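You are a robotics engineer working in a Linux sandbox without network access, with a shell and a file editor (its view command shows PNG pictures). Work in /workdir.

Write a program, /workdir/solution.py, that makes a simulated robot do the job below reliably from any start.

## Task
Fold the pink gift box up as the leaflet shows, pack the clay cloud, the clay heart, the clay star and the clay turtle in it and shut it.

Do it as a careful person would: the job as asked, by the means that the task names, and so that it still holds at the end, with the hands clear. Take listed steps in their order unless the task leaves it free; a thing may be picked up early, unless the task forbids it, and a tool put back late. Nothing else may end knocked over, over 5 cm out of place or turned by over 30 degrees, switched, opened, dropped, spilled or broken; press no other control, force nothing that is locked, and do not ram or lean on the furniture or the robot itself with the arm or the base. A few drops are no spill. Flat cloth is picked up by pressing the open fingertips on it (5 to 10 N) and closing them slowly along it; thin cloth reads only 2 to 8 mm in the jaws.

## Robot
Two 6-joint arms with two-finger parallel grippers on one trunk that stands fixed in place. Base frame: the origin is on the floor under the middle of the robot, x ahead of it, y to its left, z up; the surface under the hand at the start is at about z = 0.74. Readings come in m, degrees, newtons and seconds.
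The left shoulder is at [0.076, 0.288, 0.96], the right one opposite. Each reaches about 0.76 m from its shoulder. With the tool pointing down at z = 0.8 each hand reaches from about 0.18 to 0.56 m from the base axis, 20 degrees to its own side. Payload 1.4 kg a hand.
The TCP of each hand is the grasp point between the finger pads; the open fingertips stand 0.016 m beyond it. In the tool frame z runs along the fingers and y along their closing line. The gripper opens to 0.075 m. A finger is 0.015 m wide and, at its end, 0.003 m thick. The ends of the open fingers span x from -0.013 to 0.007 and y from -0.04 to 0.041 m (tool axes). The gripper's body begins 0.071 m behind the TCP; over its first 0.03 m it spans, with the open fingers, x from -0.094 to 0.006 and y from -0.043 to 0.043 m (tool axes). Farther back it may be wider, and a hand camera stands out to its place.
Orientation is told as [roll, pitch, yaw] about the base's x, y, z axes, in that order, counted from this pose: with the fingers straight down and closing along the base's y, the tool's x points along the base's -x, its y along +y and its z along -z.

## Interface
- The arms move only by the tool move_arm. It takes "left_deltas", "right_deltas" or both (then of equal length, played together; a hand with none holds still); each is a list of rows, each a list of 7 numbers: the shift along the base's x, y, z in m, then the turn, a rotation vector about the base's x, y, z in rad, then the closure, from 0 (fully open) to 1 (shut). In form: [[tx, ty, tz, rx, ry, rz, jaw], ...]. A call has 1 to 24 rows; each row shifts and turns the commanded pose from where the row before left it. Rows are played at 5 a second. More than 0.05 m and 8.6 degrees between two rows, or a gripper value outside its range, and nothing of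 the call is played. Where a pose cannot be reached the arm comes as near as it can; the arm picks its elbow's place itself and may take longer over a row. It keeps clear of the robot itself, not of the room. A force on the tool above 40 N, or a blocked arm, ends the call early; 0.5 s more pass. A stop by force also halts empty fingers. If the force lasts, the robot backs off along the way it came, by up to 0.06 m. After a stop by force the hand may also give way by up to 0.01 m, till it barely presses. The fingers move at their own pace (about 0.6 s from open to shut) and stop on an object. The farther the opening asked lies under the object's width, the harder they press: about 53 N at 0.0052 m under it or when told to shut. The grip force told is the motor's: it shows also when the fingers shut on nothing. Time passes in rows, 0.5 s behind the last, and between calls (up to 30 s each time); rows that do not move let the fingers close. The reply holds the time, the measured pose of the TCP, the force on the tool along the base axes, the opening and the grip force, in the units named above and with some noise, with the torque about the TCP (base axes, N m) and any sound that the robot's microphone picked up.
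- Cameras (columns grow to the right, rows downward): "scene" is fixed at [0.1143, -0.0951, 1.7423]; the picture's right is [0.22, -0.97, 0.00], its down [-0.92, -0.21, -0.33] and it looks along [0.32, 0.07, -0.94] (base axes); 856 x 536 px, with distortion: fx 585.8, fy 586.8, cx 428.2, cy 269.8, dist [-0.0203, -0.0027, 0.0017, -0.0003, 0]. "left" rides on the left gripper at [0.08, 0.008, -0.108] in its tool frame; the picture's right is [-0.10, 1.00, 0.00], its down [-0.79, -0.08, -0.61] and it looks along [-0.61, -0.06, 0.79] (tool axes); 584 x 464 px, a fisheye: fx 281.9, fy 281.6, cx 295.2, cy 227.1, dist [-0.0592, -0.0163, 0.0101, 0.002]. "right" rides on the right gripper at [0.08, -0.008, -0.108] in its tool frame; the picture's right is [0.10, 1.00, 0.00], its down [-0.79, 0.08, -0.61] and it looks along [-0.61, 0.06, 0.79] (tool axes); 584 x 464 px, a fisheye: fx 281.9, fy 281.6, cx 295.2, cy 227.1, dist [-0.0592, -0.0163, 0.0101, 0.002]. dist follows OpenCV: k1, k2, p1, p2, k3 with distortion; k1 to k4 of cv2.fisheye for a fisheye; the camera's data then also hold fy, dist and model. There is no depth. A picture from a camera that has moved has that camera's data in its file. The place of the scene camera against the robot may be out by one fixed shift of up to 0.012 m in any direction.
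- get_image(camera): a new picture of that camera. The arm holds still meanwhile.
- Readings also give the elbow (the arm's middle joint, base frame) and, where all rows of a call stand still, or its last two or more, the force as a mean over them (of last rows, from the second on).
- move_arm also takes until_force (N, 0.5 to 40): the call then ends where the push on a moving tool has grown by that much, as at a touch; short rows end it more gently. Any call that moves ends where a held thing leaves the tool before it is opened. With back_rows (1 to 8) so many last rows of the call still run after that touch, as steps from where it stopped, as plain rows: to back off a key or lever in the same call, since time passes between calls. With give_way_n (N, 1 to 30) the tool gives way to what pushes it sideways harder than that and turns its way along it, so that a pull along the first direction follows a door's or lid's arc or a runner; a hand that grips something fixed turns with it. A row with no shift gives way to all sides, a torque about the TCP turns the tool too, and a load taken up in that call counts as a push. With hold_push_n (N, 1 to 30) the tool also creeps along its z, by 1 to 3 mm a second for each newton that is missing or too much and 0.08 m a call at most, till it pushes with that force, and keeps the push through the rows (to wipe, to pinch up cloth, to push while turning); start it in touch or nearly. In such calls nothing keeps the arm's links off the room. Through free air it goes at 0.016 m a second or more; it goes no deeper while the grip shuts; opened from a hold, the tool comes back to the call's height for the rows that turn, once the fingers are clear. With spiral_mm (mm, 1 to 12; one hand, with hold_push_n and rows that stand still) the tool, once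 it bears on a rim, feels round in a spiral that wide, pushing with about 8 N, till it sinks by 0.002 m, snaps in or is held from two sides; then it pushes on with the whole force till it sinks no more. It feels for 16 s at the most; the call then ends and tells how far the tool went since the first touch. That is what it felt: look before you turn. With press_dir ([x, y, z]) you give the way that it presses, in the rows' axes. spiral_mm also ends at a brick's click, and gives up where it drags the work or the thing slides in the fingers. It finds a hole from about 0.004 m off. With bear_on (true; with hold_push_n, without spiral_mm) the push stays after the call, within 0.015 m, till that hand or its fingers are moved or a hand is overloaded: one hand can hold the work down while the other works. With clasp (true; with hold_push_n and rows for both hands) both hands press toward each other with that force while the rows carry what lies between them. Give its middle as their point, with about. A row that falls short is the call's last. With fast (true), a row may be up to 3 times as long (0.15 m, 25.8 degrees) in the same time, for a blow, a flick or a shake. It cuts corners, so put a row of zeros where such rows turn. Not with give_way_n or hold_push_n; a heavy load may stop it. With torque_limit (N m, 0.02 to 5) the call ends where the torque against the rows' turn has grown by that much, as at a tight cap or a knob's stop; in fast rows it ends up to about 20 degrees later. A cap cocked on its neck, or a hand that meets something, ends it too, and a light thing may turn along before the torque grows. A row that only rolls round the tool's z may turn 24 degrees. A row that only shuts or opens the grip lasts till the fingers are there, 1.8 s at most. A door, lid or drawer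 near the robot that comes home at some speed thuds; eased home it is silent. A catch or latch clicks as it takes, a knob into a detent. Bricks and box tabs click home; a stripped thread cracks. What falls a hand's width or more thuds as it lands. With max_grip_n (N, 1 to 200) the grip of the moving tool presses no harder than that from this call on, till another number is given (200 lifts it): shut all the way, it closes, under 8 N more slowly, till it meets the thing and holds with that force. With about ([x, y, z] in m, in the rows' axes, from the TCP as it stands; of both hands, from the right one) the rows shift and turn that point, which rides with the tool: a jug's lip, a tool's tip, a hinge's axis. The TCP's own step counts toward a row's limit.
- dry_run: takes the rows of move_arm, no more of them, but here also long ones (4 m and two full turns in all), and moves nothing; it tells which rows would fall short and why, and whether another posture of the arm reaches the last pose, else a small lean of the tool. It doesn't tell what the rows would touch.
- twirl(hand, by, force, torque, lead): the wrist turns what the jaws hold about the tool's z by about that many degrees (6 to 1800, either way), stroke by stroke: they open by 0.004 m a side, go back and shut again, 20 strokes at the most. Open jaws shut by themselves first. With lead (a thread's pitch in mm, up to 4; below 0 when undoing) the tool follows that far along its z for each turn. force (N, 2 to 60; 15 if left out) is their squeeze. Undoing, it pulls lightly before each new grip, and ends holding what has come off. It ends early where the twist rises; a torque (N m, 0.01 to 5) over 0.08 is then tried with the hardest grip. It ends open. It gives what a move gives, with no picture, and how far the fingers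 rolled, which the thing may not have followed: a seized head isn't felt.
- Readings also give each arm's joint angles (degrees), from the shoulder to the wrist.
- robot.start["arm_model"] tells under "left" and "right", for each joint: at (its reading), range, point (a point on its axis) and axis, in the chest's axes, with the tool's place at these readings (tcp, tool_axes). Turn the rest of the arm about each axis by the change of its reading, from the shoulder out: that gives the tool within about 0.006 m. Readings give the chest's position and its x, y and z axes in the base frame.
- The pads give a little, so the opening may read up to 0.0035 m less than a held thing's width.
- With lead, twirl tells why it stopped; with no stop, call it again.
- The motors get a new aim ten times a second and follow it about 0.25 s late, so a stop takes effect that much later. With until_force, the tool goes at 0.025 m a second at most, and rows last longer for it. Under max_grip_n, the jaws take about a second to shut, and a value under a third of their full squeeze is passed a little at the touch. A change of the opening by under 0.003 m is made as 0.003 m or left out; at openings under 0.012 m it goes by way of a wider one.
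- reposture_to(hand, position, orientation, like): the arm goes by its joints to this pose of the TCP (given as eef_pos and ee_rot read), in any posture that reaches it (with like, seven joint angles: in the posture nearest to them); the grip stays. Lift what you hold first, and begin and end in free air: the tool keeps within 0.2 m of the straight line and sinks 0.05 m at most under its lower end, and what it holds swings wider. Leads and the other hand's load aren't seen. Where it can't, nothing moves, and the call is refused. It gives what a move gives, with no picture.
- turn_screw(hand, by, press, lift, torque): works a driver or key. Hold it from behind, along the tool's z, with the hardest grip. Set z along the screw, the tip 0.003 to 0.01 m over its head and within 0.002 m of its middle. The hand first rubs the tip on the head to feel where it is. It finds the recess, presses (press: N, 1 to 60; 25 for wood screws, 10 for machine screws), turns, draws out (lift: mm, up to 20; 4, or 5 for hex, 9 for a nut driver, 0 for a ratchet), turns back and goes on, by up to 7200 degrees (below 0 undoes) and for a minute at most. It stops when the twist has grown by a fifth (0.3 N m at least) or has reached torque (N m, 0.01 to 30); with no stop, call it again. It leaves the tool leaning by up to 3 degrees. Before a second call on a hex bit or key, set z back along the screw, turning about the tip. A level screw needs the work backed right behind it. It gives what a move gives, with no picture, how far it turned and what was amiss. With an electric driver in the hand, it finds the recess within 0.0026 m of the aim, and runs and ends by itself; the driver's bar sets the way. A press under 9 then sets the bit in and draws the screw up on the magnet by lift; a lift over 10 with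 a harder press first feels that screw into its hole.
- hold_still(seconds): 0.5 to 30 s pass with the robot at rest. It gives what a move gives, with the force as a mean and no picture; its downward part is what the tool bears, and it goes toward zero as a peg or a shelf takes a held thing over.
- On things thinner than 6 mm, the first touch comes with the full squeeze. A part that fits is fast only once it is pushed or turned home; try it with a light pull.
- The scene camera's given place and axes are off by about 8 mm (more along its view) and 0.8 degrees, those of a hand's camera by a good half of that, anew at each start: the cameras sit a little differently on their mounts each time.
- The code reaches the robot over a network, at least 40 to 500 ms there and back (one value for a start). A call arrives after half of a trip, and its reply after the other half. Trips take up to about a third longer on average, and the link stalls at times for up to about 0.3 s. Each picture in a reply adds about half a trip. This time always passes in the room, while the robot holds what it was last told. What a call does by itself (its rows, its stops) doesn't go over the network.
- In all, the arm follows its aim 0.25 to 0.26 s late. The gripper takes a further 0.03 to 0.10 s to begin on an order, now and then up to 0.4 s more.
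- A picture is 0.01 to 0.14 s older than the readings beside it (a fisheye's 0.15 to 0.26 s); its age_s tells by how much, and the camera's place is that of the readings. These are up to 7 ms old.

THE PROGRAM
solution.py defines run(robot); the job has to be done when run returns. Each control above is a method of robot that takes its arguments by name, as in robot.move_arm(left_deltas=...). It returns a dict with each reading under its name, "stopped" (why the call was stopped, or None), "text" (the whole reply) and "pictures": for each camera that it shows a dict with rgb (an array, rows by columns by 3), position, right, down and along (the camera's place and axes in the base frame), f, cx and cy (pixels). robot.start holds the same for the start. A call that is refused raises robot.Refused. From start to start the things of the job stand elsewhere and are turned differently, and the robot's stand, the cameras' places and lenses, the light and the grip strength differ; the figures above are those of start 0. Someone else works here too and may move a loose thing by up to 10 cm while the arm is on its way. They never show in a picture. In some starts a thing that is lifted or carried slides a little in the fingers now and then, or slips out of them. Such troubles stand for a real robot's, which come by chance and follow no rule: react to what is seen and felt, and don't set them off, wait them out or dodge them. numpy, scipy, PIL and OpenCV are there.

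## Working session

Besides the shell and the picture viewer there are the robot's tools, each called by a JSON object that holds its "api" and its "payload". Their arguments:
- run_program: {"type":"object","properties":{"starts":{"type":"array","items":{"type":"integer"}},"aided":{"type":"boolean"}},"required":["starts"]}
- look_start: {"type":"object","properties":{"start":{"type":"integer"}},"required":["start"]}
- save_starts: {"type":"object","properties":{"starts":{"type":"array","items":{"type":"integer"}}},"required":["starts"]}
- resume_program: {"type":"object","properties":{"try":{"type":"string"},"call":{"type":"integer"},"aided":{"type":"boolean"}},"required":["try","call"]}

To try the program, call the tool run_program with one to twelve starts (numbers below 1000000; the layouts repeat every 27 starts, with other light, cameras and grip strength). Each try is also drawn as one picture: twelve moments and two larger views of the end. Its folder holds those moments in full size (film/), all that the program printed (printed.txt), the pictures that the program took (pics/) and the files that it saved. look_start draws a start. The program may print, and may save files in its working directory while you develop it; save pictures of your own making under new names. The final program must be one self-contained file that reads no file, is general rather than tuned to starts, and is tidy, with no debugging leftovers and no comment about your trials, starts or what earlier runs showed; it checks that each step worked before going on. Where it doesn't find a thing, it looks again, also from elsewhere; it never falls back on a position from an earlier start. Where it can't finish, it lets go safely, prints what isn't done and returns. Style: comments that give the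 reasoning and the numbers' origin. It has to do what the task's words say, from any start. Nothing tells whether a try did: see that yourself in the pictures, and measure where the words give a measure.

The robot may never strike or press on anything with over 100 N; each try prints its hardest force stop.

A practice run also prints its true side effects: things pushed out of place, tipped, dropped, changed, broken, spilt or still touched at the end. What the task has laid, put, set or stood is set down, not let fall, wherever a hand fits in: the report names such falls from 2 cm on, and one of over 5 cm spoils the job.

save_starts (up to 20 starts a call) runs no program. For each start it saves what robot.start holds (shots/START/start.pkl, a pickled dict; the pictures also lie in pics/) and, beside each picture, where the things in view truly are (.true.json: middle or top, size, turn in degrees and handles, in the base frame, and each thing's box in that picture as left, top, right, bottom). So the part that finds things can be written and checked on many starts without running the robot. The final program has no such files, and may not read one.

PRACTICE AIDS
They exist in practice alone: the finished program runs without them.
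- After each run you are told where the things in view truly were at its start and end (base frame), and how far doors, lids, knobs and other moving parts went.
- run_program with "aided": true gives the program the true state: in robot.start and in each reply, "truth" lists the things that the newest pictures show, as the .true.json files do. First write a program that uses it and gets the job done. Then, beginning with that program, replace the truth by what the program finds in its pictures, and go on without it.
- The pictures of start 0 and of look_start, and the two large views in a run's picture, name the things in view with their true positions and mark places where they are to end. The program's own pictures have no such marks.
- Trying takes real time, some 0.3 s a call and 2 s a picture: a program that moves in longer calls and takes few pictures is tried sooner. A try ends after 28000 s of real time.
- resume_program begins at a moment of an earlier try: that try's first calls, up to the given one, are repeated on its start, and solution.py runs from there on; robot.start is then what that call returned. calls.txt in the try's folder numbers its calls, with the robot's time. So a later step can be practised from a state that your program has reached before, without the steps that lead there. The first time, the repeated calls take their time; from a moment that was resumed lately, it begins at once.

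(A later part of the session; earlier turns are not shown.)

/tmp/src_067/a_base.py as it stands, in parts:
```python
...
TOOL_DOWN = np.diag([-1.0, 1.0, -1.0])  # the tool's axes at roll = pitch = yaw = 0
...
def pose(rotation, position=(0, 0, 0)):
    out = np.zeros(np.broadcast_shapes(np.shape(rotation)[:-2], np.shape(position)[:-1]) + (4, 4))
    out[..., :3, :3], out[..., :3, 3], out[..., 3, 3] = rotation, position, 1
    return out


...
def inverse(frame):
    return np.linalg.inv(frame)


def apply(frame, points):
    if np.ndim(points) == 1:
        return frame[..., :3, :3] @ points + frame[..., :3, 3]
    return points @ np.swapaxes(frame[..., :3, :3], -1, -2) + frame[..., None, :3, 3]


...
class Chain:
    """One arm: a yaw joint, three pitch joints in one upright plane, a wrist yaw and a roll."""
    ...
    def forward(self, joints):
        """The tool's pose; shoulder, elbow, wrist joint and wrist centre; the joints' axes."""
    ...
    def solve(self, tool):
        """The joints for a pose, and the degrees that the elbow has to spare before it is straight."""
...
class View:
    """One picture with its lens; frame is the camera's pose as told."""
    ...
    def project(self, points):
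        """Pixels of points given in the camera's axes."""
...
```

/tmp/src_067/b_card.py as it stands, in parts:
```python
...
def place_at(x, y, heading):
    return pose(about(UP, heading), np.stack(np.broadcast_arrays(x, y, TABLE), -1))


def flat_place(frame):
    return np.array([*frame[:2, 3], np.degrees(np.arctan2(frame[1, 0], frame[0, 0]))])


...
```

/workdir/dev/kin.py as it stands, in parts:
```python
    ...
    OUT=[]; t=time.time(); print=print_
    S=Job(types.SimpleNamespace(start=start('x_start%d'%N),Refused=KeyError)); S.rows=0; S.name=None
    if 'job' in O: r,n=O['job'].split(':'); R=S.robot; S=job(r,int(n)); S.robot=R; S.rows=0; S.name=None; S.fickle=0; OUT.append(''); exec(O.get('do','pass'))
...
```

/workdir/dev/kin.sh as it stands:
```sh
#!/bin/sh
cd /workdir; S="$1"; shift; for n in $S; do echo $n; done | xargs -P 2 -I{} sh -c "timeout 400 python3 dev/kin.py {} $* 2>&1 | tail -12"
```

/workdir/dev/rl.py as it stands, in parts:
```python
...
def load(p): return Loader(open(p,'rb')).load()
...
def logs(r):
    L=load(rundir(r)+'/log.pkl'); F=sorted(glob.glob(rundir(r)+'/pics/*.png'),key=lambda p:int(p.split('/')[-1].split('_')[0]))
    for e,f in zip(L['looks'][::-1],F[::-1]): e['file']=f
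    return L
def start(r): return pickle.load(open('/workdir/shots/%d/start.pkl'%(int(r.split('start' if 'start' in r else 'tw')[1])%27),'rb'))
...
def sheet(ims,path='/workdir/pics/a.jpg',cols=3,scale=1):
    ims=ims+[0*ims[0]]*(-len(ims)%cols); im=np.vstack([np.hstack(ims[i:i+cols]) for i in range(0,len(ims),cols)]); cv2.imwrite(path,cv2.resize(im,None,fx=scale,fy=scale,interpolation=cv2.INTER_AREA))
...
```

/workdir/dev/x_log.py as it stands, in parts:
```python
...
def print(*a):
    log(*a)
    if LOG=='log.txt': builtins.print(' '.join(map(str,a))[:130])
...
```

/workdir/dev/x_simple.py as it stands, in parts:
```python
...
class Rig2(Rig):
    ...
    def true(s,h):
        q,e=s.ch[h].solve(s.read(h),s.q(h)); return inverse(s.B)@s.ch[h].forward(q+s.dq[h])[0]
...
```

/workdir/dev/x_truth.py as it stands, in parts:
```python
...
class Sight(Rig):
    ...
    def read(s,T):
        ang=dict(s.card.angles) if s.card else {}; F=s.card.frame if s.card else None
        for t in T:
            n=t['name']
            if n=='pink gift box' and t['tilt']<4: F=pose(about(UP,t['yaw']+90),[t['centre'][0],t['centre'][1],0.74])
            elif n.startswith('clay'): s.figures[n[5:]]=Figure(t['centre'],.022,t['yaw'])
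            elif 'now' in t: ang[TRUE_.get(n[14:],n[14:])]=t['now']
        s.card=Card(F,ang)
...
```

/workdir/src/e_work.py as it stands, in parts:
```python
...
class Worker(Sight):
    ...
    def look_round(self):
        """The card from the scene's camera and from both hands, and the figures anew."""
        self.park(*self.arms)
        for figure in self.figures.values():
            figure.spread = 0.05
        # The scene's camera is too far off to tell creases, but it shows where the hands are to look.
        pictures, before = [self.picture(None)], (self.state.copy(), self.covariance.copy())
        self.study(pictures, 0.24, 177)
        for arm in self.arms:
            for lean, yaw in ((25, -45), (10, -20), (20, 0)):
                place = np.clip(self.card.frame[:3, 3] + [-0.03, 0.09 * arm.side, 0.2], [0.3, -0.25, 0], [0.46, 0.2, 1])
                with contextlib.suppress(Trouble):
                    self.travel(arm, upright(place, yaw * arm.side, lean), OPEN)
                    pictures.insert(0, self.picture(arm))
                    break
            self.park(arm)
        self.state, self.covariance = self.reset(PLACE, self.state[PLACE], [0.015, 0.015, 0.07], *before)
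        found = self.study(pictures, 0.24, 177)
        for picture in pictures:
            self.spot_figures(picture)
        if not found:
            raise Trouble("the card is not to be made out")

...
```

View /workdir/runs/067_start63/film.png

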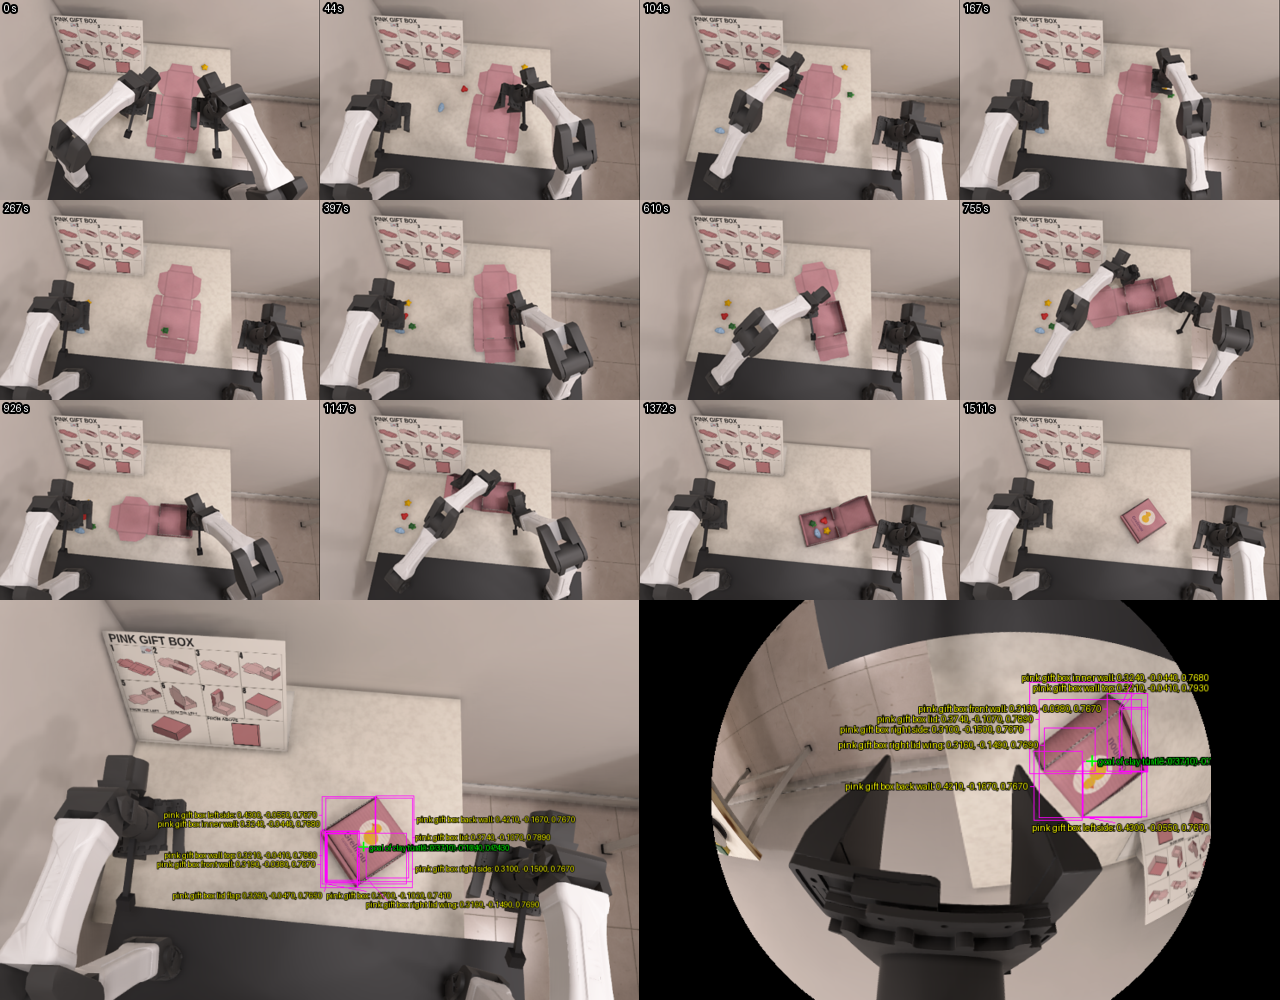

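```bash
cd /workdir; for n in 58 67 65 73 77 80 59; do echo "== $n"; sed -n '/raising the first side/,/STEP.*ears/p' runs/067_start$n/log.txt | grep -v "figs\|rebase" | cut -c1-170 | head -24; done
```

```text
== 58
STEP 124 t=223 raising the first side
   plan left side left [  0.31   0.08 -10.41] score 0.49 (None, 0.04) 2.0s
   look 129 l ok 124/1 [6 4 2] 
   look 132 r ok 150/1 [6 5 2] 
   !! 145 {'stopped': 'stopped in row 11 (right hand): the force on the tool passed its limit at 40 N (the readings are from after the stop); the commanded pose is now th
Trouble in raising the first side: stopped in row 11 (right hand): the force on the tool passed its limit at 40 N (the readings are from after the stop); the commanded po
   at 145 [('first_side', 1727), ('<genexpr>', 1727), ('prop_up', 1750), ('move', 566), ('play', 593)]
   look 153 s ok 157/23 x55 [7 5 1] ls=22-6
   look 161 rls fair 472/84 x55 [7 4 1] 
  state [  0.303   0.08  -10.863] ls=21 rs=4
STEP 161 t=300 raising the first side
   plan right side right [ 0.44 -0.08  9.14] score 0.75 (None, 0.0) 14.4s
   look 165 l ok 96/1 [6 5 1] 
   look 172 l ok 141/0 [8 6 1] 
  state [ 0.41  -0.048  0.47 ] ls=22 rs=5
STEP 172 t=338 raising the first side
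   plan right side right [ 0.41 -0.05  0.47] score 0.91 (None, 0.0) 0.8s
   look 178 l ok 153/2 [7 5 1] 
   peek 182 clamp [7 4 1] tilt 9 ls=10 rs=5
   plan  right [ 0.41 -0.05  0.14] score 0.78 None 0.0s
   peek 190 dwell [6 1 2] tilt 0 ls=17 rbe=-25 rfe=-24 rs=147
  state [ 0.409 -0.049  0.139] ls=22 rs=90 rfe=-10 rbe=-10
STEP 192 t=395 raising the left side
   plan left side left [ 0.43 -0.13 10.14] score 0.88 ('right side', 0) 1.5s
== 67
STEP 123 t=230 raising the first side
   refused by dry run
   plan left side left [  0.37  -0.08 -13.15] score 0.20 (None, 0.04) 2.2s
   look 129 l ok 118/0 [-9  8  2] 
   look 132 r ok 135/0 [-9  9  2] 
   !! 138 {'stopped': 'stopped in row 7 (right hand): the force on the tool passed its limit at 40 N (the readings are from after the stop); the commanded pose is now the
Trouble in raising the first side: stopped in row 7 (right hand): the force on the tool passed its limit at 40 N (the readings are from after the stop); the commanded pos
   at 138 [('first_side', 1727), ('<genexpr>', 1727), ('prop_up', 1750), ('move', 566), ('play', 593)]
   look 146 s ok 205/5 x11 [-7 10  2] 
   look 154 rls ok 574/7 x11 [-7  9  2] 
  state [  0.367  -0.082 -13.321] rs=5
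STEP 154 t=285 raising the first side
   refused by dry run
   plan left side left [  0.37  -0.08 -13.32] score 0.05 (None, 0.04) 4.2s
   look 159 l ok 117/2 [-8  9  2] 
   look 162 r ok 122/1 [-8 10  2] 
   peek 171 dwell [ 1 39  1] tilt 51 back=21 ls=14 rs=51
   peek 175 clamp [-6 15  2] tilt 19 back=6 rs=19
   plan  left [  0.37   0.02 -13.35] score 0.55 None 0.0s
   peek 184 dwell [-3 12  3] tilt 0 lbe=-29 lfe=-28 ls=149 rs=21
  state [  0.366   0.019 -13.353] ls=90 lfe=-10 lbe=-10 rs=24
STEP 186 t=367 raising the right side
   plan right side right [ 0.39 -0.02 -3.35] score 0.92 ('left side', 0) 2.2s
   look 192 r ok 118/5 [-10  11   2] 
== 65
STEP 153 t=311 raising the first side
   plan right side right [ 0.34 -0.09  7.43] score 0.91 (None, 0.08) 4.4s
   look 158 r ok 126/1 [12 -3 -1] 
   look 161 l ok 148/1 [12 -3 -1] 
Trouble in raising the first side: the blank slips off the finger
   at 181 [('first_side', 1728)]
   look 189 s fair 169/38 x55 [14 -3 -1] rs=32-24
   look 197 rls fair 512/75 x55 [14 -4 -1] 
  state [ 0.333 -0.083  8.818] ls=4 rs=32
STEP 197 t=417 raising the first side
   plan left side left [  0.35  -0.04 -11.18] score 0.89 (None, 0.0) 15.4s
   look 201 l ok 70/0 [15 -5 -1] 
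   look 207 l ok 116/0 [16 -6 -1] 
  state [ 0.353 -0.049  2.75 ] ls=5 rs=33
STEP 207 t=452 raising the first side
   plan left side left [ 0.35 -0.05  2.75] score 0.49 (None, 0.0) 1.3s
   look 212 r ok 163/1 [15 -4 -1] 
   peek 216 clamp [16 -2 -1] tilt 15 back=4 ls=4 rs=15
   plan  left [  0.37   0.01 -27.21] score 0.78 None 0.1s
   peek 225 dwell [23 -1  0] tilt 0 lbe=-32 lfe=-31 ls=149 rs=24
  state [  0.372   0.013 -27.207] ls=90 lfe=-10 lbe=-10 rs=33
STEP 227 t=512 raising the right side
   plan right side right [  0.41  -0.03 -17.21] score 0.91 ('left side', 0) 2.2s
   look 233 r ok 131/4 [ 14 -11   0] rs=24+7
== 73
STEP 147 t=280 raising the first side
   plan left side left [ 0.34  0.03 -2.  ] score 0.87 (None, 0.08) 3.2s
   plan right side right [ 0.34  0.03 -2.  ] score 0.31 (None, 0.04) 1.3s
   look 153 l ok 115/2 [-6  6  1] 
   look 156 r ok 147/2 [-6  7  1] 
Trouble in raising the first side: the blank slips off the finger
   at 176 [('first_side', 1728)]
   look 184 s ok 187/0 x11 [-4  8  2] ls=25-18
   look 192 rls ok 554/1 x11 [-4  8  2] 
  state [ 0.344  0.024 -3.147] ls=25 rs=7
STEP 192 t=370 raising the first side
   plan right side right [ 0.34  0.02 -3.15] score 0.06 (None, 0.0) 3.5s
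   look 196 l ok 176/0 [-4  7  2] 
   peek 200 clamp [-4  6  2] tilt 7 ls=7 rs=7
   plan  right [ 0.38 -0.08 16.79] score 0.84 None 0.1s
   peek 209 dwell [0 3 2] tilt 0 ls=17 rbe=-26 rfe=-26 rs=148
  state [ 0.384 -0.077 16.785] ls=25 rs=90 rfe=-10 rbe=-10
STEP 211 t=426 raising the left side
   plan left side left [ 0.38 -0.08  6.79] score 0.94 ('right side', 0) 2.9s
   look 217 l ok 109/1 [-4  9  0] tilt 2 
   peek 220 clamp [-4 11  0] tilt 2 ls=17 rbe=-11 rfe=-11 rs=90
   plan  left [  0.4   -0.06 -33.71] score 0.88 None 0.0s
   peek 232 dwell [ 1 15  3] tilt 0 lbe=-23 lfe=-23 ls=146 rbe=-11 rfe=-11 rs=87
  state [  0.396  -0.056 -33.713] ls=90 lfe=-10 lbe=-10 rs=89 rfe=-10 rbe=-13
== 77
STEP 150 t=284 raising the first side
   plan left side left [ 0.33 -0.06 -9.67] score 0.84 (None, 0.08) 2.7s
   look 155 l ok 123/3 [-14   3   0] 
   look 158 r ok 150/0 [-15   5   0] 
Trouble in raising the first side: the blank slips off the finger
   at 178 [('first_side', 1728)]
   look 186 s ok 183/12 x11 [-11   5   0] 
   look 194 rls ok 547/28 x11 [-11   5   0] 
  state [  0.328  -0.065 -10.721] ls=35 rs=5
STEP 194 t=374 raising the first side
   plan right side right [ 0.37 -0.12  9.28] score 0.87 (None, 0.0) 7.4s
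   look 199 l ok 118/1 [-11   4   0] 
   look 205 l ok 137/0 [-7  2  1] 
  state [ 0.362 -0.114  1.855] ls=36 rs=6
STEP 205 t=398 raising the first side
   plan right side right [ 0.36 -0.11  1.86] score 0.94 (None, 0.0) 0.9s
   look 210 l ok 122/1 [-10   2   1] 
   peek 214 clamp [-10   0   1] tilt 14 back=4 ls=14 rs=6
   plan  right [ 0.38 -0.11  1.7 ] score 0.89 None 0.0s
   peek 223 dwell [-9 -1  1] tilt 0 ls=26 rbe=-31 rfe=-30 rs=149
  state [ 0.379 -0.114  1.701] ls=36 rs=90 rfe=-10 rbe=-10
STEP 225 t=448 raising the left side
   look 232 l ok 122/1 x2 [-13   5   0] 
   peek 237 clamp [-13   5   0] tilt 0 ls=26 rbe=-14 rs=88
== 80
STEP 185 t=388 raising the first side
   plan right side right [ 0.34 -0.16  6.61] score 0.78 (None, 0.08) 2.7s
   look 190 r ok 114/0 [-2  9  2] 
   look 193 l ok 128/2 [-2  8  2] 
   !! 206 {'stopped': 'stopped in row 12 (left hand): the force on the tool passed its limit at 40 N (the readings are from after the stop); the commanded pose is now the
Trouble in raising the first side: stopped in row 12 (left hand): the force on the tool passed its limit at 40 N (the readings are from after the stop); the commanded pos
   at 206 [('first_side', 1727), ('<genexpr>', 1727), ('prop_up', 1750), ('move', 566), ('play', 593)]
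   look 214 s ok 134/0 x11 [ 0 10  1] rs=26-16
   look 222 rls ok 470/25 x11 [0 9 2] 
  state [ 0.333 -0.155  7.681] ls=5 rs=26
STEP 222 t=475 raising the first side
   plan left side left [ 0.37 -0.15 -2.32] score 0.83 (None, 0.04) 8.4s
   look 226 l ok 134/3 [-1  9  2] 
   look 232 l ok 154/0 [0 7 2] 
  state [ 0.359 -0.157  5.597] ls=5 rs=28
STEP 232 t=500 raising the first side
   plan left side left [ 0.36 -0.16  5.6 ] score 0.30 (None, 0.0) 1.4s
   look 237 r ok 177/2 [0 8 2] 
   peek 241 clamp [1 8 2] tilt 12 back=3 ls=5 rs=12
   plan  left [  0.38  -0.06 -34.36] score 0.40 None 0.0s
   peek 250 dwell [ 3 14  1] tilt 0 lbe=-19 lfe=-19 ls=143 rs=20
  state [  0.379  -0.056 -34.36 ] ls=90 lfe=-10 lbe=-10 rs=27
STEP 252 t=561 raising the right side
   plan right side right [  0.42  -0.1  -14.36] score 0.90 ('left side', 0) 2.6s
== 59
STEP 131 t=259 raising the first side
   plan left side left [  0.37   0.04 -12.78] score 0.92 (None, 0.08) 5.8s
   refused by dry run
   refused by dry run
   plan right side right [  0.37   0.04 -12.78] score -0.01 (None, 0.04) 2.2s
   look 139 l ok 117/0 [ 4 -1  0] 
   look 142 r ok 139/2 [ 3 -1  0] 
   peek 158 dwell [10 25 -1] tilt 49 back=19 front=8 ls=56 lid=7 rs=49 rw=5
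   peek 162 clamp [5 3 0] tilt 19 back=6 front=3 ls=30 rs=19
   plan  left [  0.41   0.04 -13.  ] score 0.92 None 0.1s
   peek 171 dwell [8 4 1] tilt 0 lbe=-28 lfe=-28 ls=148 rs=20
  state [  0.412   0.042 -13.001] ls=90 lfe=-10 lbe=-10 rs=24
STEP 173 t=361 raising the right side
   plan right side right [  0.41   0.04 -13.  ] score 1.00 ('left side', 0) 2.4s
   look 178 r ok 121/4 [ 3 -1  0] 
   peek 180 clamp [ 2 -2  0] tilt 0 lbe=-12 lfe=-12 ls=90 rs=21
   plan  right [ 0.41 -0.04 17.39] score 0.84 None 0.1s
   peek 192 dwell [ 6 -6  0] tilt 0 lbe=-12 lfe=-12 ls=87 rbe=-21 rfe=-21 rs=146
  state [ 0.412 -0.038 17.386] ls=90 lfe=-10 lbe=-12 rs=90 rfe=-10 rbe=-10
STEP 194 t=408 folding 4 ears
```

```bash
cd /workdir; cat > /tmp/t2.py <<'E'
exec(open('/workdir/dev/rl.py').read())
for r in sys.argv[1:]:
    r='067_start'+r if 'start' not in r else r; L=logs(r); M=[m for m in L['moves'] if 'prop_up' in m['by']]; print('==',r)
    ch={h:Chain(start(r)['arm_model'][h],np.array(start(r)['chest position'])) for h in('left','right')}
    hand=[h for h in ch if abs(M[0]['aim'][h][3]-.025)<1e-6][0]; oth='left' if hand=='right' else 'right'
    for m in M:
        R=m['r']; e=([e for e in L['looks'] if e['n']<=m['n'] and 'place' in e['truth']])[-1]; B=inverse(place_at(*flat_place(m['card'][0]))); out=[]
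        for h in (hand,oth):
            T,F,pt,op,off=m['aim'][h]; tool=pose(Rotation.from_euler('xyz',R[h+'_ee_rot'],degrees=True).as_matrix()@TOOL_DOWN,R[h+'_eef_pos']); tool=ch[h].forward(ch[h].solve(tool)[0]+off)[0]
            out+=[h[0],(apply(B@tool,pt)*1e3).round().astype(int),'aim',(apply(B@T,pt)*1e3).round().astype(int)[1:],'F',(B[:3,:3]@F).round()[1:],(-B[:3,:3]@R[h+'_contact_force']).round().astype(int),'g%.1f'%R[h+'_gripper_force']]
        print(m['n'],*out)
E
python /tmp/t2.py 58 67 65 73 59
```

```text
== 067_start58
134 l [ -2 145  15] aim [144  15] F [0. 0.] [ 0 -1 -1] g0.1 r [  -1 -100    0] aim [-91   5] F [  0. -14.] [  1   2 -15] g0.1
135 l [ -5 138  -1] aim [136   0] F [ 0. -6.] [-1 -1 -8] g0.0 r [  -1 -100    0] aim [-91   5] F [  0. -14.] [  0   3 -16] g0.2
136 l [ -5 123   0] aim [128   0] F [-10.  -6.] [  1 -11  -5] g5.0 r [ -2 -98   1] aim [-91   5] F [  3. -14.] [  1   5 -12] g0.1
137 l [ -5 108  74] aim [114  76] F [-10.  -2.] [  0 -10   0] g5.1 r [ -2 -99   1] aim [-91   5] F [  3. -14.] [  0   6 -15] g0.0
138 l [  2  36 130] aim [ 33 174] F [-7. -8.] [ 2 -1  1] g0.1 r [ -2 -98   1] aim [-91   5] F [  3. -14.] [  0   4 -12] g0.1
139 l [  1  -6 161] aim [ 33 174] F [-7. -8.] [ 3 -2  2] g0.1 r [ -2 -98   1] aim [-91   5] F [  3. -14.] [  0   5 -12] g0.1
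140 l [  0  65 189] aim [ 63 189] F [0. 0.] [-3  2 -2] g0.1 r [   0 -101    0] aim [-91   5] F [  0. -14.] [  0  -1 -17] g0.1
141 l [ -2 145  15] aim [144  15] F [0. 0.] [ 2  1 -2] g0.0 r [   0 -101    0] aim [-91   5] F [  0. -14.] [  0   0 -15] g0.1
142 l [ -4 139   0] aim [136   0] F [ 0. -6.] [-2 -2 -7] g0.0 r [   0 -101    0] aim [-91   5] F [  0. -14.] [ -1   0 -15] g0.1
143 l [ -6 123   0] aim [128   0] F [-10.  -6.] [  1 -12  -7] g4.6 r [ -1 -99   1] aim [-91   5] F [  3. -14.] [  2   6 -12] g0.2
144 l [ -5 108  75] aim [114  76] F [-10.  -2.] [ 0 -9  0] g3.7 r [ -1 -99   1] aim [-91   5] F [  3. -14.] [  1   6 -15] g0.0
145 l [  1  62 114] aim [ 33 174] F [-7. -8.] [-4  0 -2] g0.0 r [ -2 -98   2] aim [-91   5] F [  3. -14.] [-1  0 -1] g0.1
== 067_start67
134 l [  0 145  15] aim [144  15] F [0. 0.] [ 4 -3 -1] g0.1 r [ -9 -97   0] aim [-90   5] F [  0. -14.] [  1   1 -14] g0.1
135 l [ -1 137  -2] aim [136   0] F [ 0. -6.] [-2  1 -9] g0.1 r [ -9 -97   0] aim [-90   5] F [  0. -14.] [  0   1 -14] g0.0
136 l [  0 120   1] aim [128   0] F [-10.  -6.] [  0 -10  -4] g4.4 r [ -9 -95   0] aim [-90   5] F [  3. -14.] [  2   5 -12] g0.7
137 l [  1 109  71] aim [114  76] F [-10.  -2.] [  0 -11   0] g4.1 r [ -9 -95   0] aim [-90   5] F [  3. -14.] [  2   5 -14] g0.6
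138 l [ 2 77 99] aim [ 33 174] F [-7. -8.] [-2  1 -1] g0.2 r [ -8 -95   1] aim [-90   5] F [  3. -14.] [ 0  1 -1] g0.3
164 l [  2 143  15] aim [144  15] F [0. 0.] [-1  0 -3] g0.1 r [ -3 -95   0] aim [-91   5] F [  0. -14.] [  2   1 -13] g46.4
165 l [ -4 138  -1] aim [136   0] F [ 0. -6.] [ 2 -1 -9] g0.0 r [ -3 -95   0] aim [-91   5] F [  0. -14.] [  2   0 -14] g45.5
166 l [ -3 120   1] aim [128   0] F [-10.  -6.] [  3 -13  -5] g4.6 r [ -3 -94   1] aim [-91   5] F [  3. -14.] [  2   4 -11] g45.8
167 l [ -1 109  72] aim [114  76] F [-10.  -2.] [ 2 -9 -1] g4.3 r [ -2 -95   1] aim [-91   5] F [  3. -14.] [  1   4 -14] g45.5
168 l [ -2  75 129] aim [ 33 174] F [-7. -8.] [  4 -11  -3] g3.7 r [ -2 -95   1] aim [-91   5] F [  3. -14.] [  1   3 -13] g46.1
169 l [  0  37 165] aim [ 33 174] F [-7. -8.] [  4 -12  -3] g3.9 r [ -2 -95   1] aim [-91   5] F [  3. -14.] [  2   3 -14] g46.0
170 l [  0  34 167] aim [ 33 174] F [-7. -8.] [  2 -10  -4] g4.3 r [ -2 -95   1] aim [-91   5] F [  3. -14.] [  1   3 -12] g45.8
172 l [  1 131  97] aim [129  99] F [0. 0.] [-4  2 -1] g0.0 r [ -2 -97   0] aim [-91   5] F [  0. -14.] [  0   0 -13] g46.3
== 067_start65
163 r [  -3 -145   13] aim [-144   15] F [0. 0.] [ 0  2 -2] g0.1 l [ -3 101   2] aim [90  5] F [  0. -14.] [ -2  -3 -19] g0.0
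164 r [  -6 -139   -1] aim [-136    0] F [ 0. -6.] [ 1  1 -9] g0.1 l [ -3 101   2] aim [90  5] F [  0. -14.] [ -1  -3 -19] g0.0
165 r [  -5 -123   -1] aim [-128    0] F [10. -6.] [ 3 13 -9] g4.8 l [-3 98  3] aim [90  5] F [ -3. -14.] [  1  -9 -16] g0.0
166 r [  -5 -110   73] aim [-114   76] F [10. -2.] [ 1 10  1] g3.9 l [-3 99  3] aim [90  5] F [ -3. -14.] [  1  -9 -18] g0.1
167 r [  0 -33 128] aim [-33 174] F [ 7. -8.] [3 2 2] g0.1 l [-3 98  3] aim [90  5] F [ -3. -14.] [  1  -7 -16] g0.1
168 r [ -2   7 159] aim [-33 174] F [ 7. -8.] [3 4 1] g0.1 l [-2 98  3] aim [90  5] F [ -3. -14.] [  1  -7 -15] g0.0
169 r [  0 -63 187] aim [-63 189] F [0. 0.] [-4 -3 -2] g0.0 l [ -2 100   2] aim [90  5] F [  0. -14.] [  0  -1 -19] g0.0
170 r [  -4 -144   13] aim [-144   15] F [0. 0.] [ 0 -1 -2] g0.0 l [ -2 100   2] aim [90  5] F [  0. -14.] [  1  -2 -18] g0.1
171 r [  -8 -138   -1] aim [-136    0] F [ 0. -6.] [-1  0 -6] g0.2 l [ -2 100   2] aim [90  5] F [  0. -14.] [  0  -2 -18] g0.2
172 r [  -7 -124   -1] aim [-128    0] F [10. -6.] [ 2 12 -7] g4.4 l [-2 98  3] aim [90  5] F [ -3. -14.] [  2  -7 -15] g0.1
173 r [  -7 -110   74] aim [-114   76] F [10. -2.] [4 9 0] g4.5 l [-2 98  3] aim [90  5] F [ -3. -14.] [  1  -8 -17] g0.1
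174 r [  0 -34 128] aim [-33 174] F [ 7. -8.] [2 2 2] g0.1 l [-2 98  3] aim [90  5] F [ -3. -14.] [  0  -6 -15] g0.0
175 r [ -1   6 159] aim [-33 174] F [ 7. -8.] [2 2 0] g0.1 l [-2 98  3] aim [90  5] F [ -3. -14.] [  1  -7 -15] g0.0
176 r [  0 -64 188] aim [-63 189] F [0. 0.] [-3 -3 -1] g0.0 l [ -2 100   2] aim [90  5] F [  0. -14.] [  0  -1 -20] g0.1
177 r [  -3 -143   16] aim [-144   15] F [0. 0.] [-1 -2 -3] g0.4 l [ -2 100   2] aim [90  5] F [  0. -14.] [  1  -2 -18] g0.1
178 r [  -3 -140   -1] aim [-136    0] F [ 0. -6.] [ 1  1 -8] g0.0 l [ -2 100   2] aim [90  5] F [  0. -14.] [  0  -3 -19] g0.1
179 r [  -3 -124   -1] aim [-128    0] F [10. -6.] [ 1 12 -5] g5.0 l [-2 98  3] aim [90  5] F [ -3. -14.] [  1  -7 -16] g0.1
180 r [ -2 -82  77] aim [-114   76] F [10. -2.] [0 3 1] g2.1 l [-2 98  3] aim [90  5] F [ -3. -14.] [  1  -7 -16] g0.1
181 r [   0 -146   89] aim [-144   91] F [0. 0.] [-3  0  0] g0.1 l [ -2 100   2] aim [90  5] F [  0. -14.] [  2  -3 -21] g0.0
== 067_start73
158 l [ -2 145  15] aim [144  15] F [0. 0.] [ 0  0 -2] g0.0 r [ -4 -96   2] aim [-90   5] F [  0. -14.] [  0   2 -16] g43.7
159 l [ -2 138  -1] aim [136   0] F [ 0. -6.] [ 0 -1 -9] g0.0 r [ -4 -95   2] aim [-90   5] F [  0. -14.] [  1   2 -16] g44.5
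160 l [ -2 123   0] aim [128   0] F [-10.  -6.] [  3 -12  -5] g4.6 r [ -3 -94   2] aim [-90   5] F [  3. -14.] [  2   6 -14] g44.7
161 l [ -1 109  74] aim [114  76] F [-10.  -2.] [  1 -10   0] g4.9 r [ -3 -95   2] aim [-90   5] F [  3. -14.] [  2   6 -16] g44.4
162 l [  5  27 130] aim [ 33 174] F [-7. -8.] [ 3 -3  2] g0.1 r [ -3 -94   2] aim [-90   5] F [  3. -14.] [  2   5 -16] g44.7
163 l [  1 -11 157] aim [ 33 174] F [-7. -8.] [ 3 -3  1] g0.0 r [ -3 -94   2] aim [-90   5] F [  3. -14.] [  2   5 -15] g44.2
164 l [  0  64 187] aim [ 63 189] F [0. 0.] [-3  2  0] g0.1 r [ -2 -97   2] aim [-90   5] F [  0. -14.] [  0   1 -17] g44.7
165 l [  0 146  16] aim [144  15] F [0. 0.] [ 1  1 -2] g0.2 r [ -2 -97   2] aim [-90   5] F [  0. -14.] [  0  -1 -17] g44.7
166 l [ -3 139  -1] aim [136   0] F [ 0. -6.] [ -2  -1 -10] g0.1 r [ -3 -96   2] aim [-90   5] F [  0. -14.] [  1   0 -15] g44.4
167 l [ -2 123   0] aim [128   0] F [-10.  -6.] [  2 -12  -4] g4.8 r [ -3 -94   2] aim [-90   5] F [  3. -14.] [  2   5 -14] g44.2
168 l [ -1 108  76] aim [114  76] F [-10.  -2.] [  0 -10  -1] g4.0 r [ -3 -95   2] aim [-90   5] F [  3. -14.] [  1   6 -16] g44.2
169 l [ -1  69 127] aim [ 33 174] F [-7. -8.] [ 3 -8 -2] g2.8 r [ -3 -95   2] aim [-90   5] F [  3. -14.] [  1   6 -15] g44.9
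170 l [  1  -7 158] aim [ 33 174] F [-7. -8.] [ 4 -4  1] g0.0 r [ -2 -94   2] aim [-90   5] F [  3. -14.] [  1   5 -15] g44.1
171 l [  0  64 187] aim [ 63 189] F [0. 0.] [-4  2 -1] g0.1 r [ -2 -96   2] aim [-90   5] F [  0. -14.] [  0   1 -16] g44.3
172 l [  0 144  16] aim [144  15] F [0. 0.] [ 1  0 -1] g0.3 r [ -2 -96   2] aim [-90   5] F [  0. -14.] [  0   1 -15] g44.8
173 l [  0 139  -1] aim [136   0] F [ 0. -6.] [  1  -2 -10] g0.7 r [ -2 -96   2] aim [-90   5] F [  0. -14.] [  0   1 -16] g44.1
174 l [  1 124   0] aim [128   0] F [-10.  -6.] [  2 -12  -6] g4.1 r [ -2 -94   2] aim [-90   5] F [  3. -14.] [  1   4 -15] g44.6
175 l [11 67 82] aim [114  76] F [-10.  -2.] [-1 -2  3] g0.7 r [ -2 -94   2] aim [-90   5] F [  3. -14.] [  1   6 -16] g44.6
176 l [ -1 146  89] aim [144  91] F [0. 0.] [-1  1  0] g0.1 r [ -3 -95   1] aim [-90   5] F [  0. -14.] [  2   1 -16] g44.7
== 067_start59
144 l [  3 144  16] aim [144  15] F [0. 0.] [ 0  1 -2] g0.1 r [ -3 -96   0] aim [-90   5] F [  0. -14.] [ -1   1 -17] g40.2
145 l [ -3 136  -1] aim [136   0] F [ 0. -6.] [ 1 -2 -9] g0.2 r [ -3 -96   0] aim [-90   5] F [  0. -14.] [ -1   2 -17] g41.0
146 l [ -3 122   0] aim [128   0] F [-10.  -6.] [  2 -12  -9] g4.7 r [ -2 -95   1] aim [-90   5] F [  3. -14.] [  2   4 -11] g40.5
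147 l [ -4 109  72] aim [114  76] F [-10.  -2.] [  4 -11  -1] g4.6 r [ -2 -95   1] aim [-90   5] F [  3. -14.] [  1   5 -14] g40.7
148 l [ -4  77 128] aim [ 33 174] F [-7. -8.] [ 2 -9 -4] g4.7 r [ -2 -95   1] aim [-90   5] F [  3. -14.] [  1   5 -15] g40.8
149 l [ -3 -11 154] aim [ 33 174] F [-7. -8.] [ 3 -3  0] g0.2 r [ -2 -95   1] aim [-90   5] F [  3. -14.] [  0   6 -14] g40.4
150 l [  0  62 187] aim [ 63 189] F [0. 0.] [-4  3 -1] g0.0 r [ -2 -98   0] aim [-90   5] F [  0. -14.] [  0   2 -17] g40.7
151 l [ -1 144  14] aim [144  15] F [0. 0.] [-1  0 -2] g0.1 r [ -2 -98   0] aim [-90   5] F [  0. -14.] [ -1   0 -16] g40.5
152 l [ -3 136  -1] aim [136   0] F [ 0. -6.] [ 0 -1 -9] g0.0 r [ -2 -98   0] aim [-90   5] F [  0. -14.] [  0  -1 -16] g40.6
153 l [ -3 122  -1] aim [128   0] F [-10.  -6.] [  1 -12  -7] g5.2 r [ -2 -95   1] aim [-90   5] F [  3. -14.] [  2   6 -14] g40.3
154 l [ -3 109  73] aim [114  76] F [-10.  -2.] [  0 -11   0] g4.6 r [ -2 -95   1] aim [-90   5] F [  3. -14.] [  2   5 -16] g41.2
155 l [ -3  76 128] aim [ 33 174] F [-7. -8.] [  2 -10  -4] g4.6 r [ -2 -95   1] aim [-90   5] F [  3. -14.] [  1   6 -16] g40.1
156 l [ -3  21 162] aim [ 33 174] F [-7. -8.] [ 1 -6 -3] g2.8 r [ -2 -95   1] aim [-90   5] F [  3. -14.] [  1   5 -15] g40.4
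157 l [ -3  11 160] aim [ 33 174] F [-7. -8.] [ 2 -5 -3] g1.4 r [ -2 -95   1] aim [-90   5] F [  3. -14.] [  1   5 -14] g40.7
159 l [ -1 130  94] aim [129  99] F [0. 0.] [-1  0  1] g0.1 r [ -3 -97   0] aim [-90   5] F [  0. -14.] [ -1   1 -16] g40.2
```

```bash
cd /workdir; python - <<'E'
import cv2,glob,numpy as np
a=cv2.imread('runs/067_start57/film.png'); cv2.imwrite('pics/a.jpg',a[600:,:640])
E
grep "survey\|figs" runs/067_start57/log.txt | head -3; sed -n 6p dev/x_truth.py | cut -c1-900; python - <<'E'
import json,glob
for N in range(27):
    T={t['name']:t for f in glob.glob(f'/workdir/shots/{N}/pics/*.true.json') for t in json.load(open(f))['things']}; b=T['pink gift box']
    print(N,b['centre'][:2],round((b['yaw']+270)%360-180),*[(k[5],T[k]['centre'][:2]) for k in T if k.startswith('clay')])
E
```

```text
  figs heart [ 586 -271][-1 -1] star [ 261 -198][-1  4] turtle [219 -69][-1 -6] cloud [642 157][-2  2]
  survey [ 0. -1.  0.] leaflet [ 0.58 -0.18  1.04 -0.21] left_end 0.16 [[-0.3, 0.0, 0.1, -0.0, 0.4, 0.0], [1.1, 0.1, -0.0, -0.2, 2.2, -2.5]]
  figs heart [ 587 -268][0 2] star [ 261 -197][-1  5] turtle [220 -61][0 2] cloud [645 155][1 0]
LEAF={0:(.60,.06,.58,.5),1:(.54,.1,.65,.5),2:(.64,.16,.66,.56),3:(.65,-.21,1.05,-.21),4:(.45,.22,.53,.6),5:(.59,.22,.66,.6),6:(.61,-.01,.69,.42),7:(.65,.16,.66,.56),8:(.65,.14,.66,.54),9:(.59,.12,.6,.52),10:(.65,.14,.68,.54),11:(.55,.08,.58,.48),12:(.57,.09,.57,.49),13:(.53,.14,.6,.54),14:(.61,.04,.66,.44),15:(.65,.14,.65,.54),16:(.57,.16,.55,.56),17:(.59,.02,.58,.42),18:(.65,.08,.62,.48),19:(.57,.16,.54,.56),20:(.65,.14,.62,.54),21:(.55,.06,.58,.46),22:(.63,.02,.6,.42),23:(.59,.06,.56,.46),24:(.63,.06,.68,.46),25:(.61,.04,.58,.44),26:(.57,-.04,.52,.36)}
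0 [0.353, -0.079] 3 ('c', [0.467, 0.232]) ('h', [0.505, 0.09]) ('s', [0.49, -0.348]) ('t', [0.666, -0.236])
1 [0.334, -0.034] -16 ('c', [0.365, 0.286]) ('h', [0.432, 0.156]) ('s', [0.586, -0.293]) ('t', [0.5, -0.25])
2 [0.339, -0.055] -11 ('c', [0.514, 0.209]) ('h', [0.359, 0.214]) ('s', [0.741, -0.218]) ('t', [0.514, -0.263])
3 [0.416, -0.057] -100 ('c', [0.644, 0.155]) ('h', [0.587, -0.27]) ('s', [0.262, -0.202]) ('t', [0.22, -0.063])
4 [0.302, 0.079] -12 ('c', [0.352, 0.308]) ('h', [0.331, 0.42]) ('s', [0.572, -0.137]) ('t', [0.294, -0.099])
5 [0.371, 0.045] -13 ('c', [0.484, 0.327]) ('h', [0.391, 0.229]) ('s', [0.471, -0.209]) ('t', [0.549, -0.179])
6 [0.41, -0.146] -11 ('c', [0.503, 0.07]) ('h', [0.493, 0.162]) ('s', [0.595, -0.347]) ('t', [0.474, -0.352])
7 [0.335, -0.003] -37 ('c', [0.517, 0.167]) ('h', [0.41, 0.205]) ('s', [0.319, -0.287]) ('t', [0.531, -0.312])
8 [0.397, 0.055] -26 ('c', [0.445, 0.261]) ('h', [0.334, 0.28]) ('s', [0.606, -0.211]) ('t', [0.757, -0.126])
9 [0.364, -0.062] -3 ('c', [0.415, 0.217]) ('h', [0.53, 0.111]) ('s', [0.685, -0.208]) ('t', [0.528, -0.243])
10 [0.394, -0.111] -5 ('c', [0.327, 0.147]) ('h', [0.469, 0.308]) ('s', [0.545, -0.301]) ('t', [0.653, -0.307])
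11 [0.322, -0.081] 8 ('c', [0.437, 0.138]) ('h', [0.405, 0.301]) ('s', [0.625, -0.194]) ('t', [0.697, -0.259])
12 [0.406, -0.143] 5 ('c', [0.368, 0.254]) ('h', [0.412, 0.124]) ('s', [0.576, -0.316]) ('t', [0.459, -0.327])
13 [0.378, -0.087] -15 ('c', [0.455, 0.301]) ('h', [0.412, 0.19]) ('s', [0.486, -0.284]) ('t', [0.418, -0.284])
14 [0.396, -0.045] -31 ('c', [0.522, 0.106]) ('h', [0.409, 0.23]) ('s', [0.632, -0.314]) ('t', [0.765, -0.162])
15 [0.391, -0.077] 10 ('c', [0.441, 0.287]) ('h', [0.538, 0.203]) ('s', [0.724, -0.168]) ('t', [0.531, -0.236])
16 [0.425, -0.007] -3 ('c', [0.34, 0.222]) ('h', [0.467, 0.324]) ('s', [0.381, -0.269]) ('t', [0.458, -0.196])
17 [0.313, -0.11] -16 ('c', [0.481, 0.097]) ('h', [0.399, 0.048]) ('s', [0.595, -0.299]) ('t', [0.248, -0.301])
18 [0.363, -0.071] 1 ('c', [0.473, 0.233]) ('h', [0.348, 0.13]) ('s', [0.62, -0.231]) ('t', [0.556, -0.3])
19 [0.35, 0.018] -3 ('c', [0.424, 0.207]) ('h', [0.338, 0.32]) ('s', [0.479, -0.173]) ('t', [0.369, -0.171])
20 [0.406, -0.016] -18 ('c', [0.451, 0.248]) ('h', [0.33, 0.183]) ('s', [0.488, -0.203]) ('t', [0.764, -0.178])
21 [0.367, -0.116] 8 ('c', [0.311, 0.134]) ('h', [0.462, 0.165]) ('s', [0.402, -0.269]) ('t', [0.553, -0.316])
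22 [0.452, -0.051] -27 ('c', [0.514, 0.162]) ('h', [0.502, 0.307]) ('s', [0.645, -0.326]) ('t', [0.478, -0.332])
23 [0.342, -0.066] -10 ('c', [0.328, 0.141]) ('h', [0.494, 0.191]) ('s', [0.444, -0.276]) ('t', [0.697, -0.238])
24 [0.448, -0.052] -38 ('c', [0.507, 0.192]) ('h', [0.35, 0.168]) ('s', [0.32, -0.261]) ('t', [0.631, -0.358])
25 [0.336, -0.076] 8 ('c', [0.329, 0.125]) ('h', [0.497, 0.18]) ('s', [0.621, -0.261]) ('t', [0.431, -0.302])
26 [0.341, -0.169] 5 ('c', [0.344, 0.032]) ('h', [0.407, 0.123]) ('s', [0.391, -0.394]) ('t', [0.704, -0.396])
```

View /workdir/pics/a.jpg

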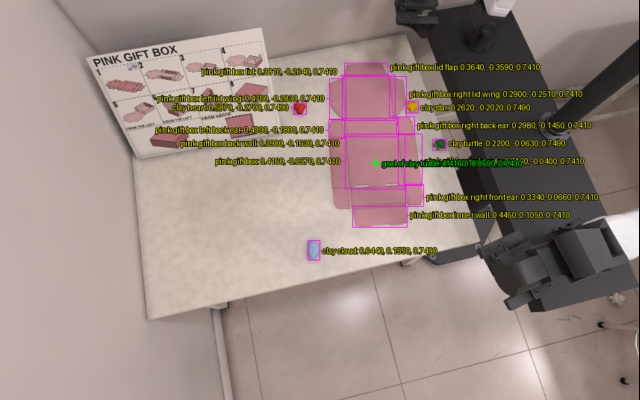

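```bash
cd /workdir; cat > /tmp/t3.py <<'E'
exec(open('/workdir/dev/rl.py').read())
ims=[]
for N in (3,26,6,17):
    st=start('x_start%d'%N); V=View(st['pictures']['scene']); xs=np.arange(1.0,0.05,-.002); ys=np.arange(.62,-.62,-.002)
    P=np.stack([*np.meshgrid(xs,ys,indexing='ij'),np.full((len(xs),len(ys)),.74)],-1); px=V.project(apply(inverse(V.frame),P.reshape(-1,3))).reshape(len(xs),len(ys),2)
    im=cv2.remap(V.rgb[...,::-1].copy(),px.astype('float32'),None,cv2.INTER_LINEAR)
    for y in np.arange(-.6,.61,.1): c=int((.62-y)/.002); cv2.line(im,(c,0),(c,999),(0,255,0) if abs(y)<.01 else (255,128,0),1); cv2.putText(im,'%.1f'%y,(c,12),0,.4,(0,0,255))
    for x in np.arange(.1,1,.1): c=int((1-x)/.002); cv2.line(im,(0,c),(999,c),(255,128,0),1); cv2.putText(im,'%.1f'%x,(0,c),0,.4,(0,0,255))
    ims.append(im)
sheet(ims,cols=2)
E
python /tmp/t3.py; dev/kin.sh "5 26" v=1 stop=pack
```

```text
26 LEFT folding 2 ears 40s robot 800s puheas puclas pustas pustas <t r0.65 l48 ro-0 b22> putuas putuas putuas putuas putuas rafisi:0.91@0.38,-0.17,-15 ralesi:-0.15@0.34,-0.11,-45 fo4ea:0.67@0.34,-0.11,-45 fo3ea:0.48@0.38,-0.17,-115 [the right hand cannot reach that far] fo2ea:-0.20@0.36,-0.11,-125 [the right hand cannot reach that far] fo2ea:-0.43@0.36,-0.11,-125 [the right hand cannot reach that far] fo2ea:-0.55@0.36,-0.11,-125 [the right hand cannot reach that far] fo2ea:-0.41@0.36,-0.11,-125 [the right hand cannot reach that far] fo2ea:-0.90@0.36,-0.11,-125 [the right hand cannot reach that far] fo2ea:-0.79@0.36,-0.11,-125 [the right hand cannot reach that far] fo2ea:-0.40@0.36,-0.11,-125
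5 ok 89s robot 808s puheas putuas putuas pustas pustas rafisi:0.92@0.41,0.04,-13 rarisi:0.84@0.41,-0.04,17 fo4ea:0.56@0.41,-0.04,17 fo3ea:0.56@0.41,-0.12,107 fo2ea:0.38@0.45,-0.08,-153 fo1ea:0.49@0.45,-0.10,-73 rafr:0.58@0.45,-0.10,-53 rofrov:0.76@0.45,-0.10,-53 raba:0.78@0.47,-0.08,-63 belewi:0.61@0.43,-0.04,-123 beriwi:0.40@0.51,-0.04,147 befl:0.81@0.47,-0.02,87
```

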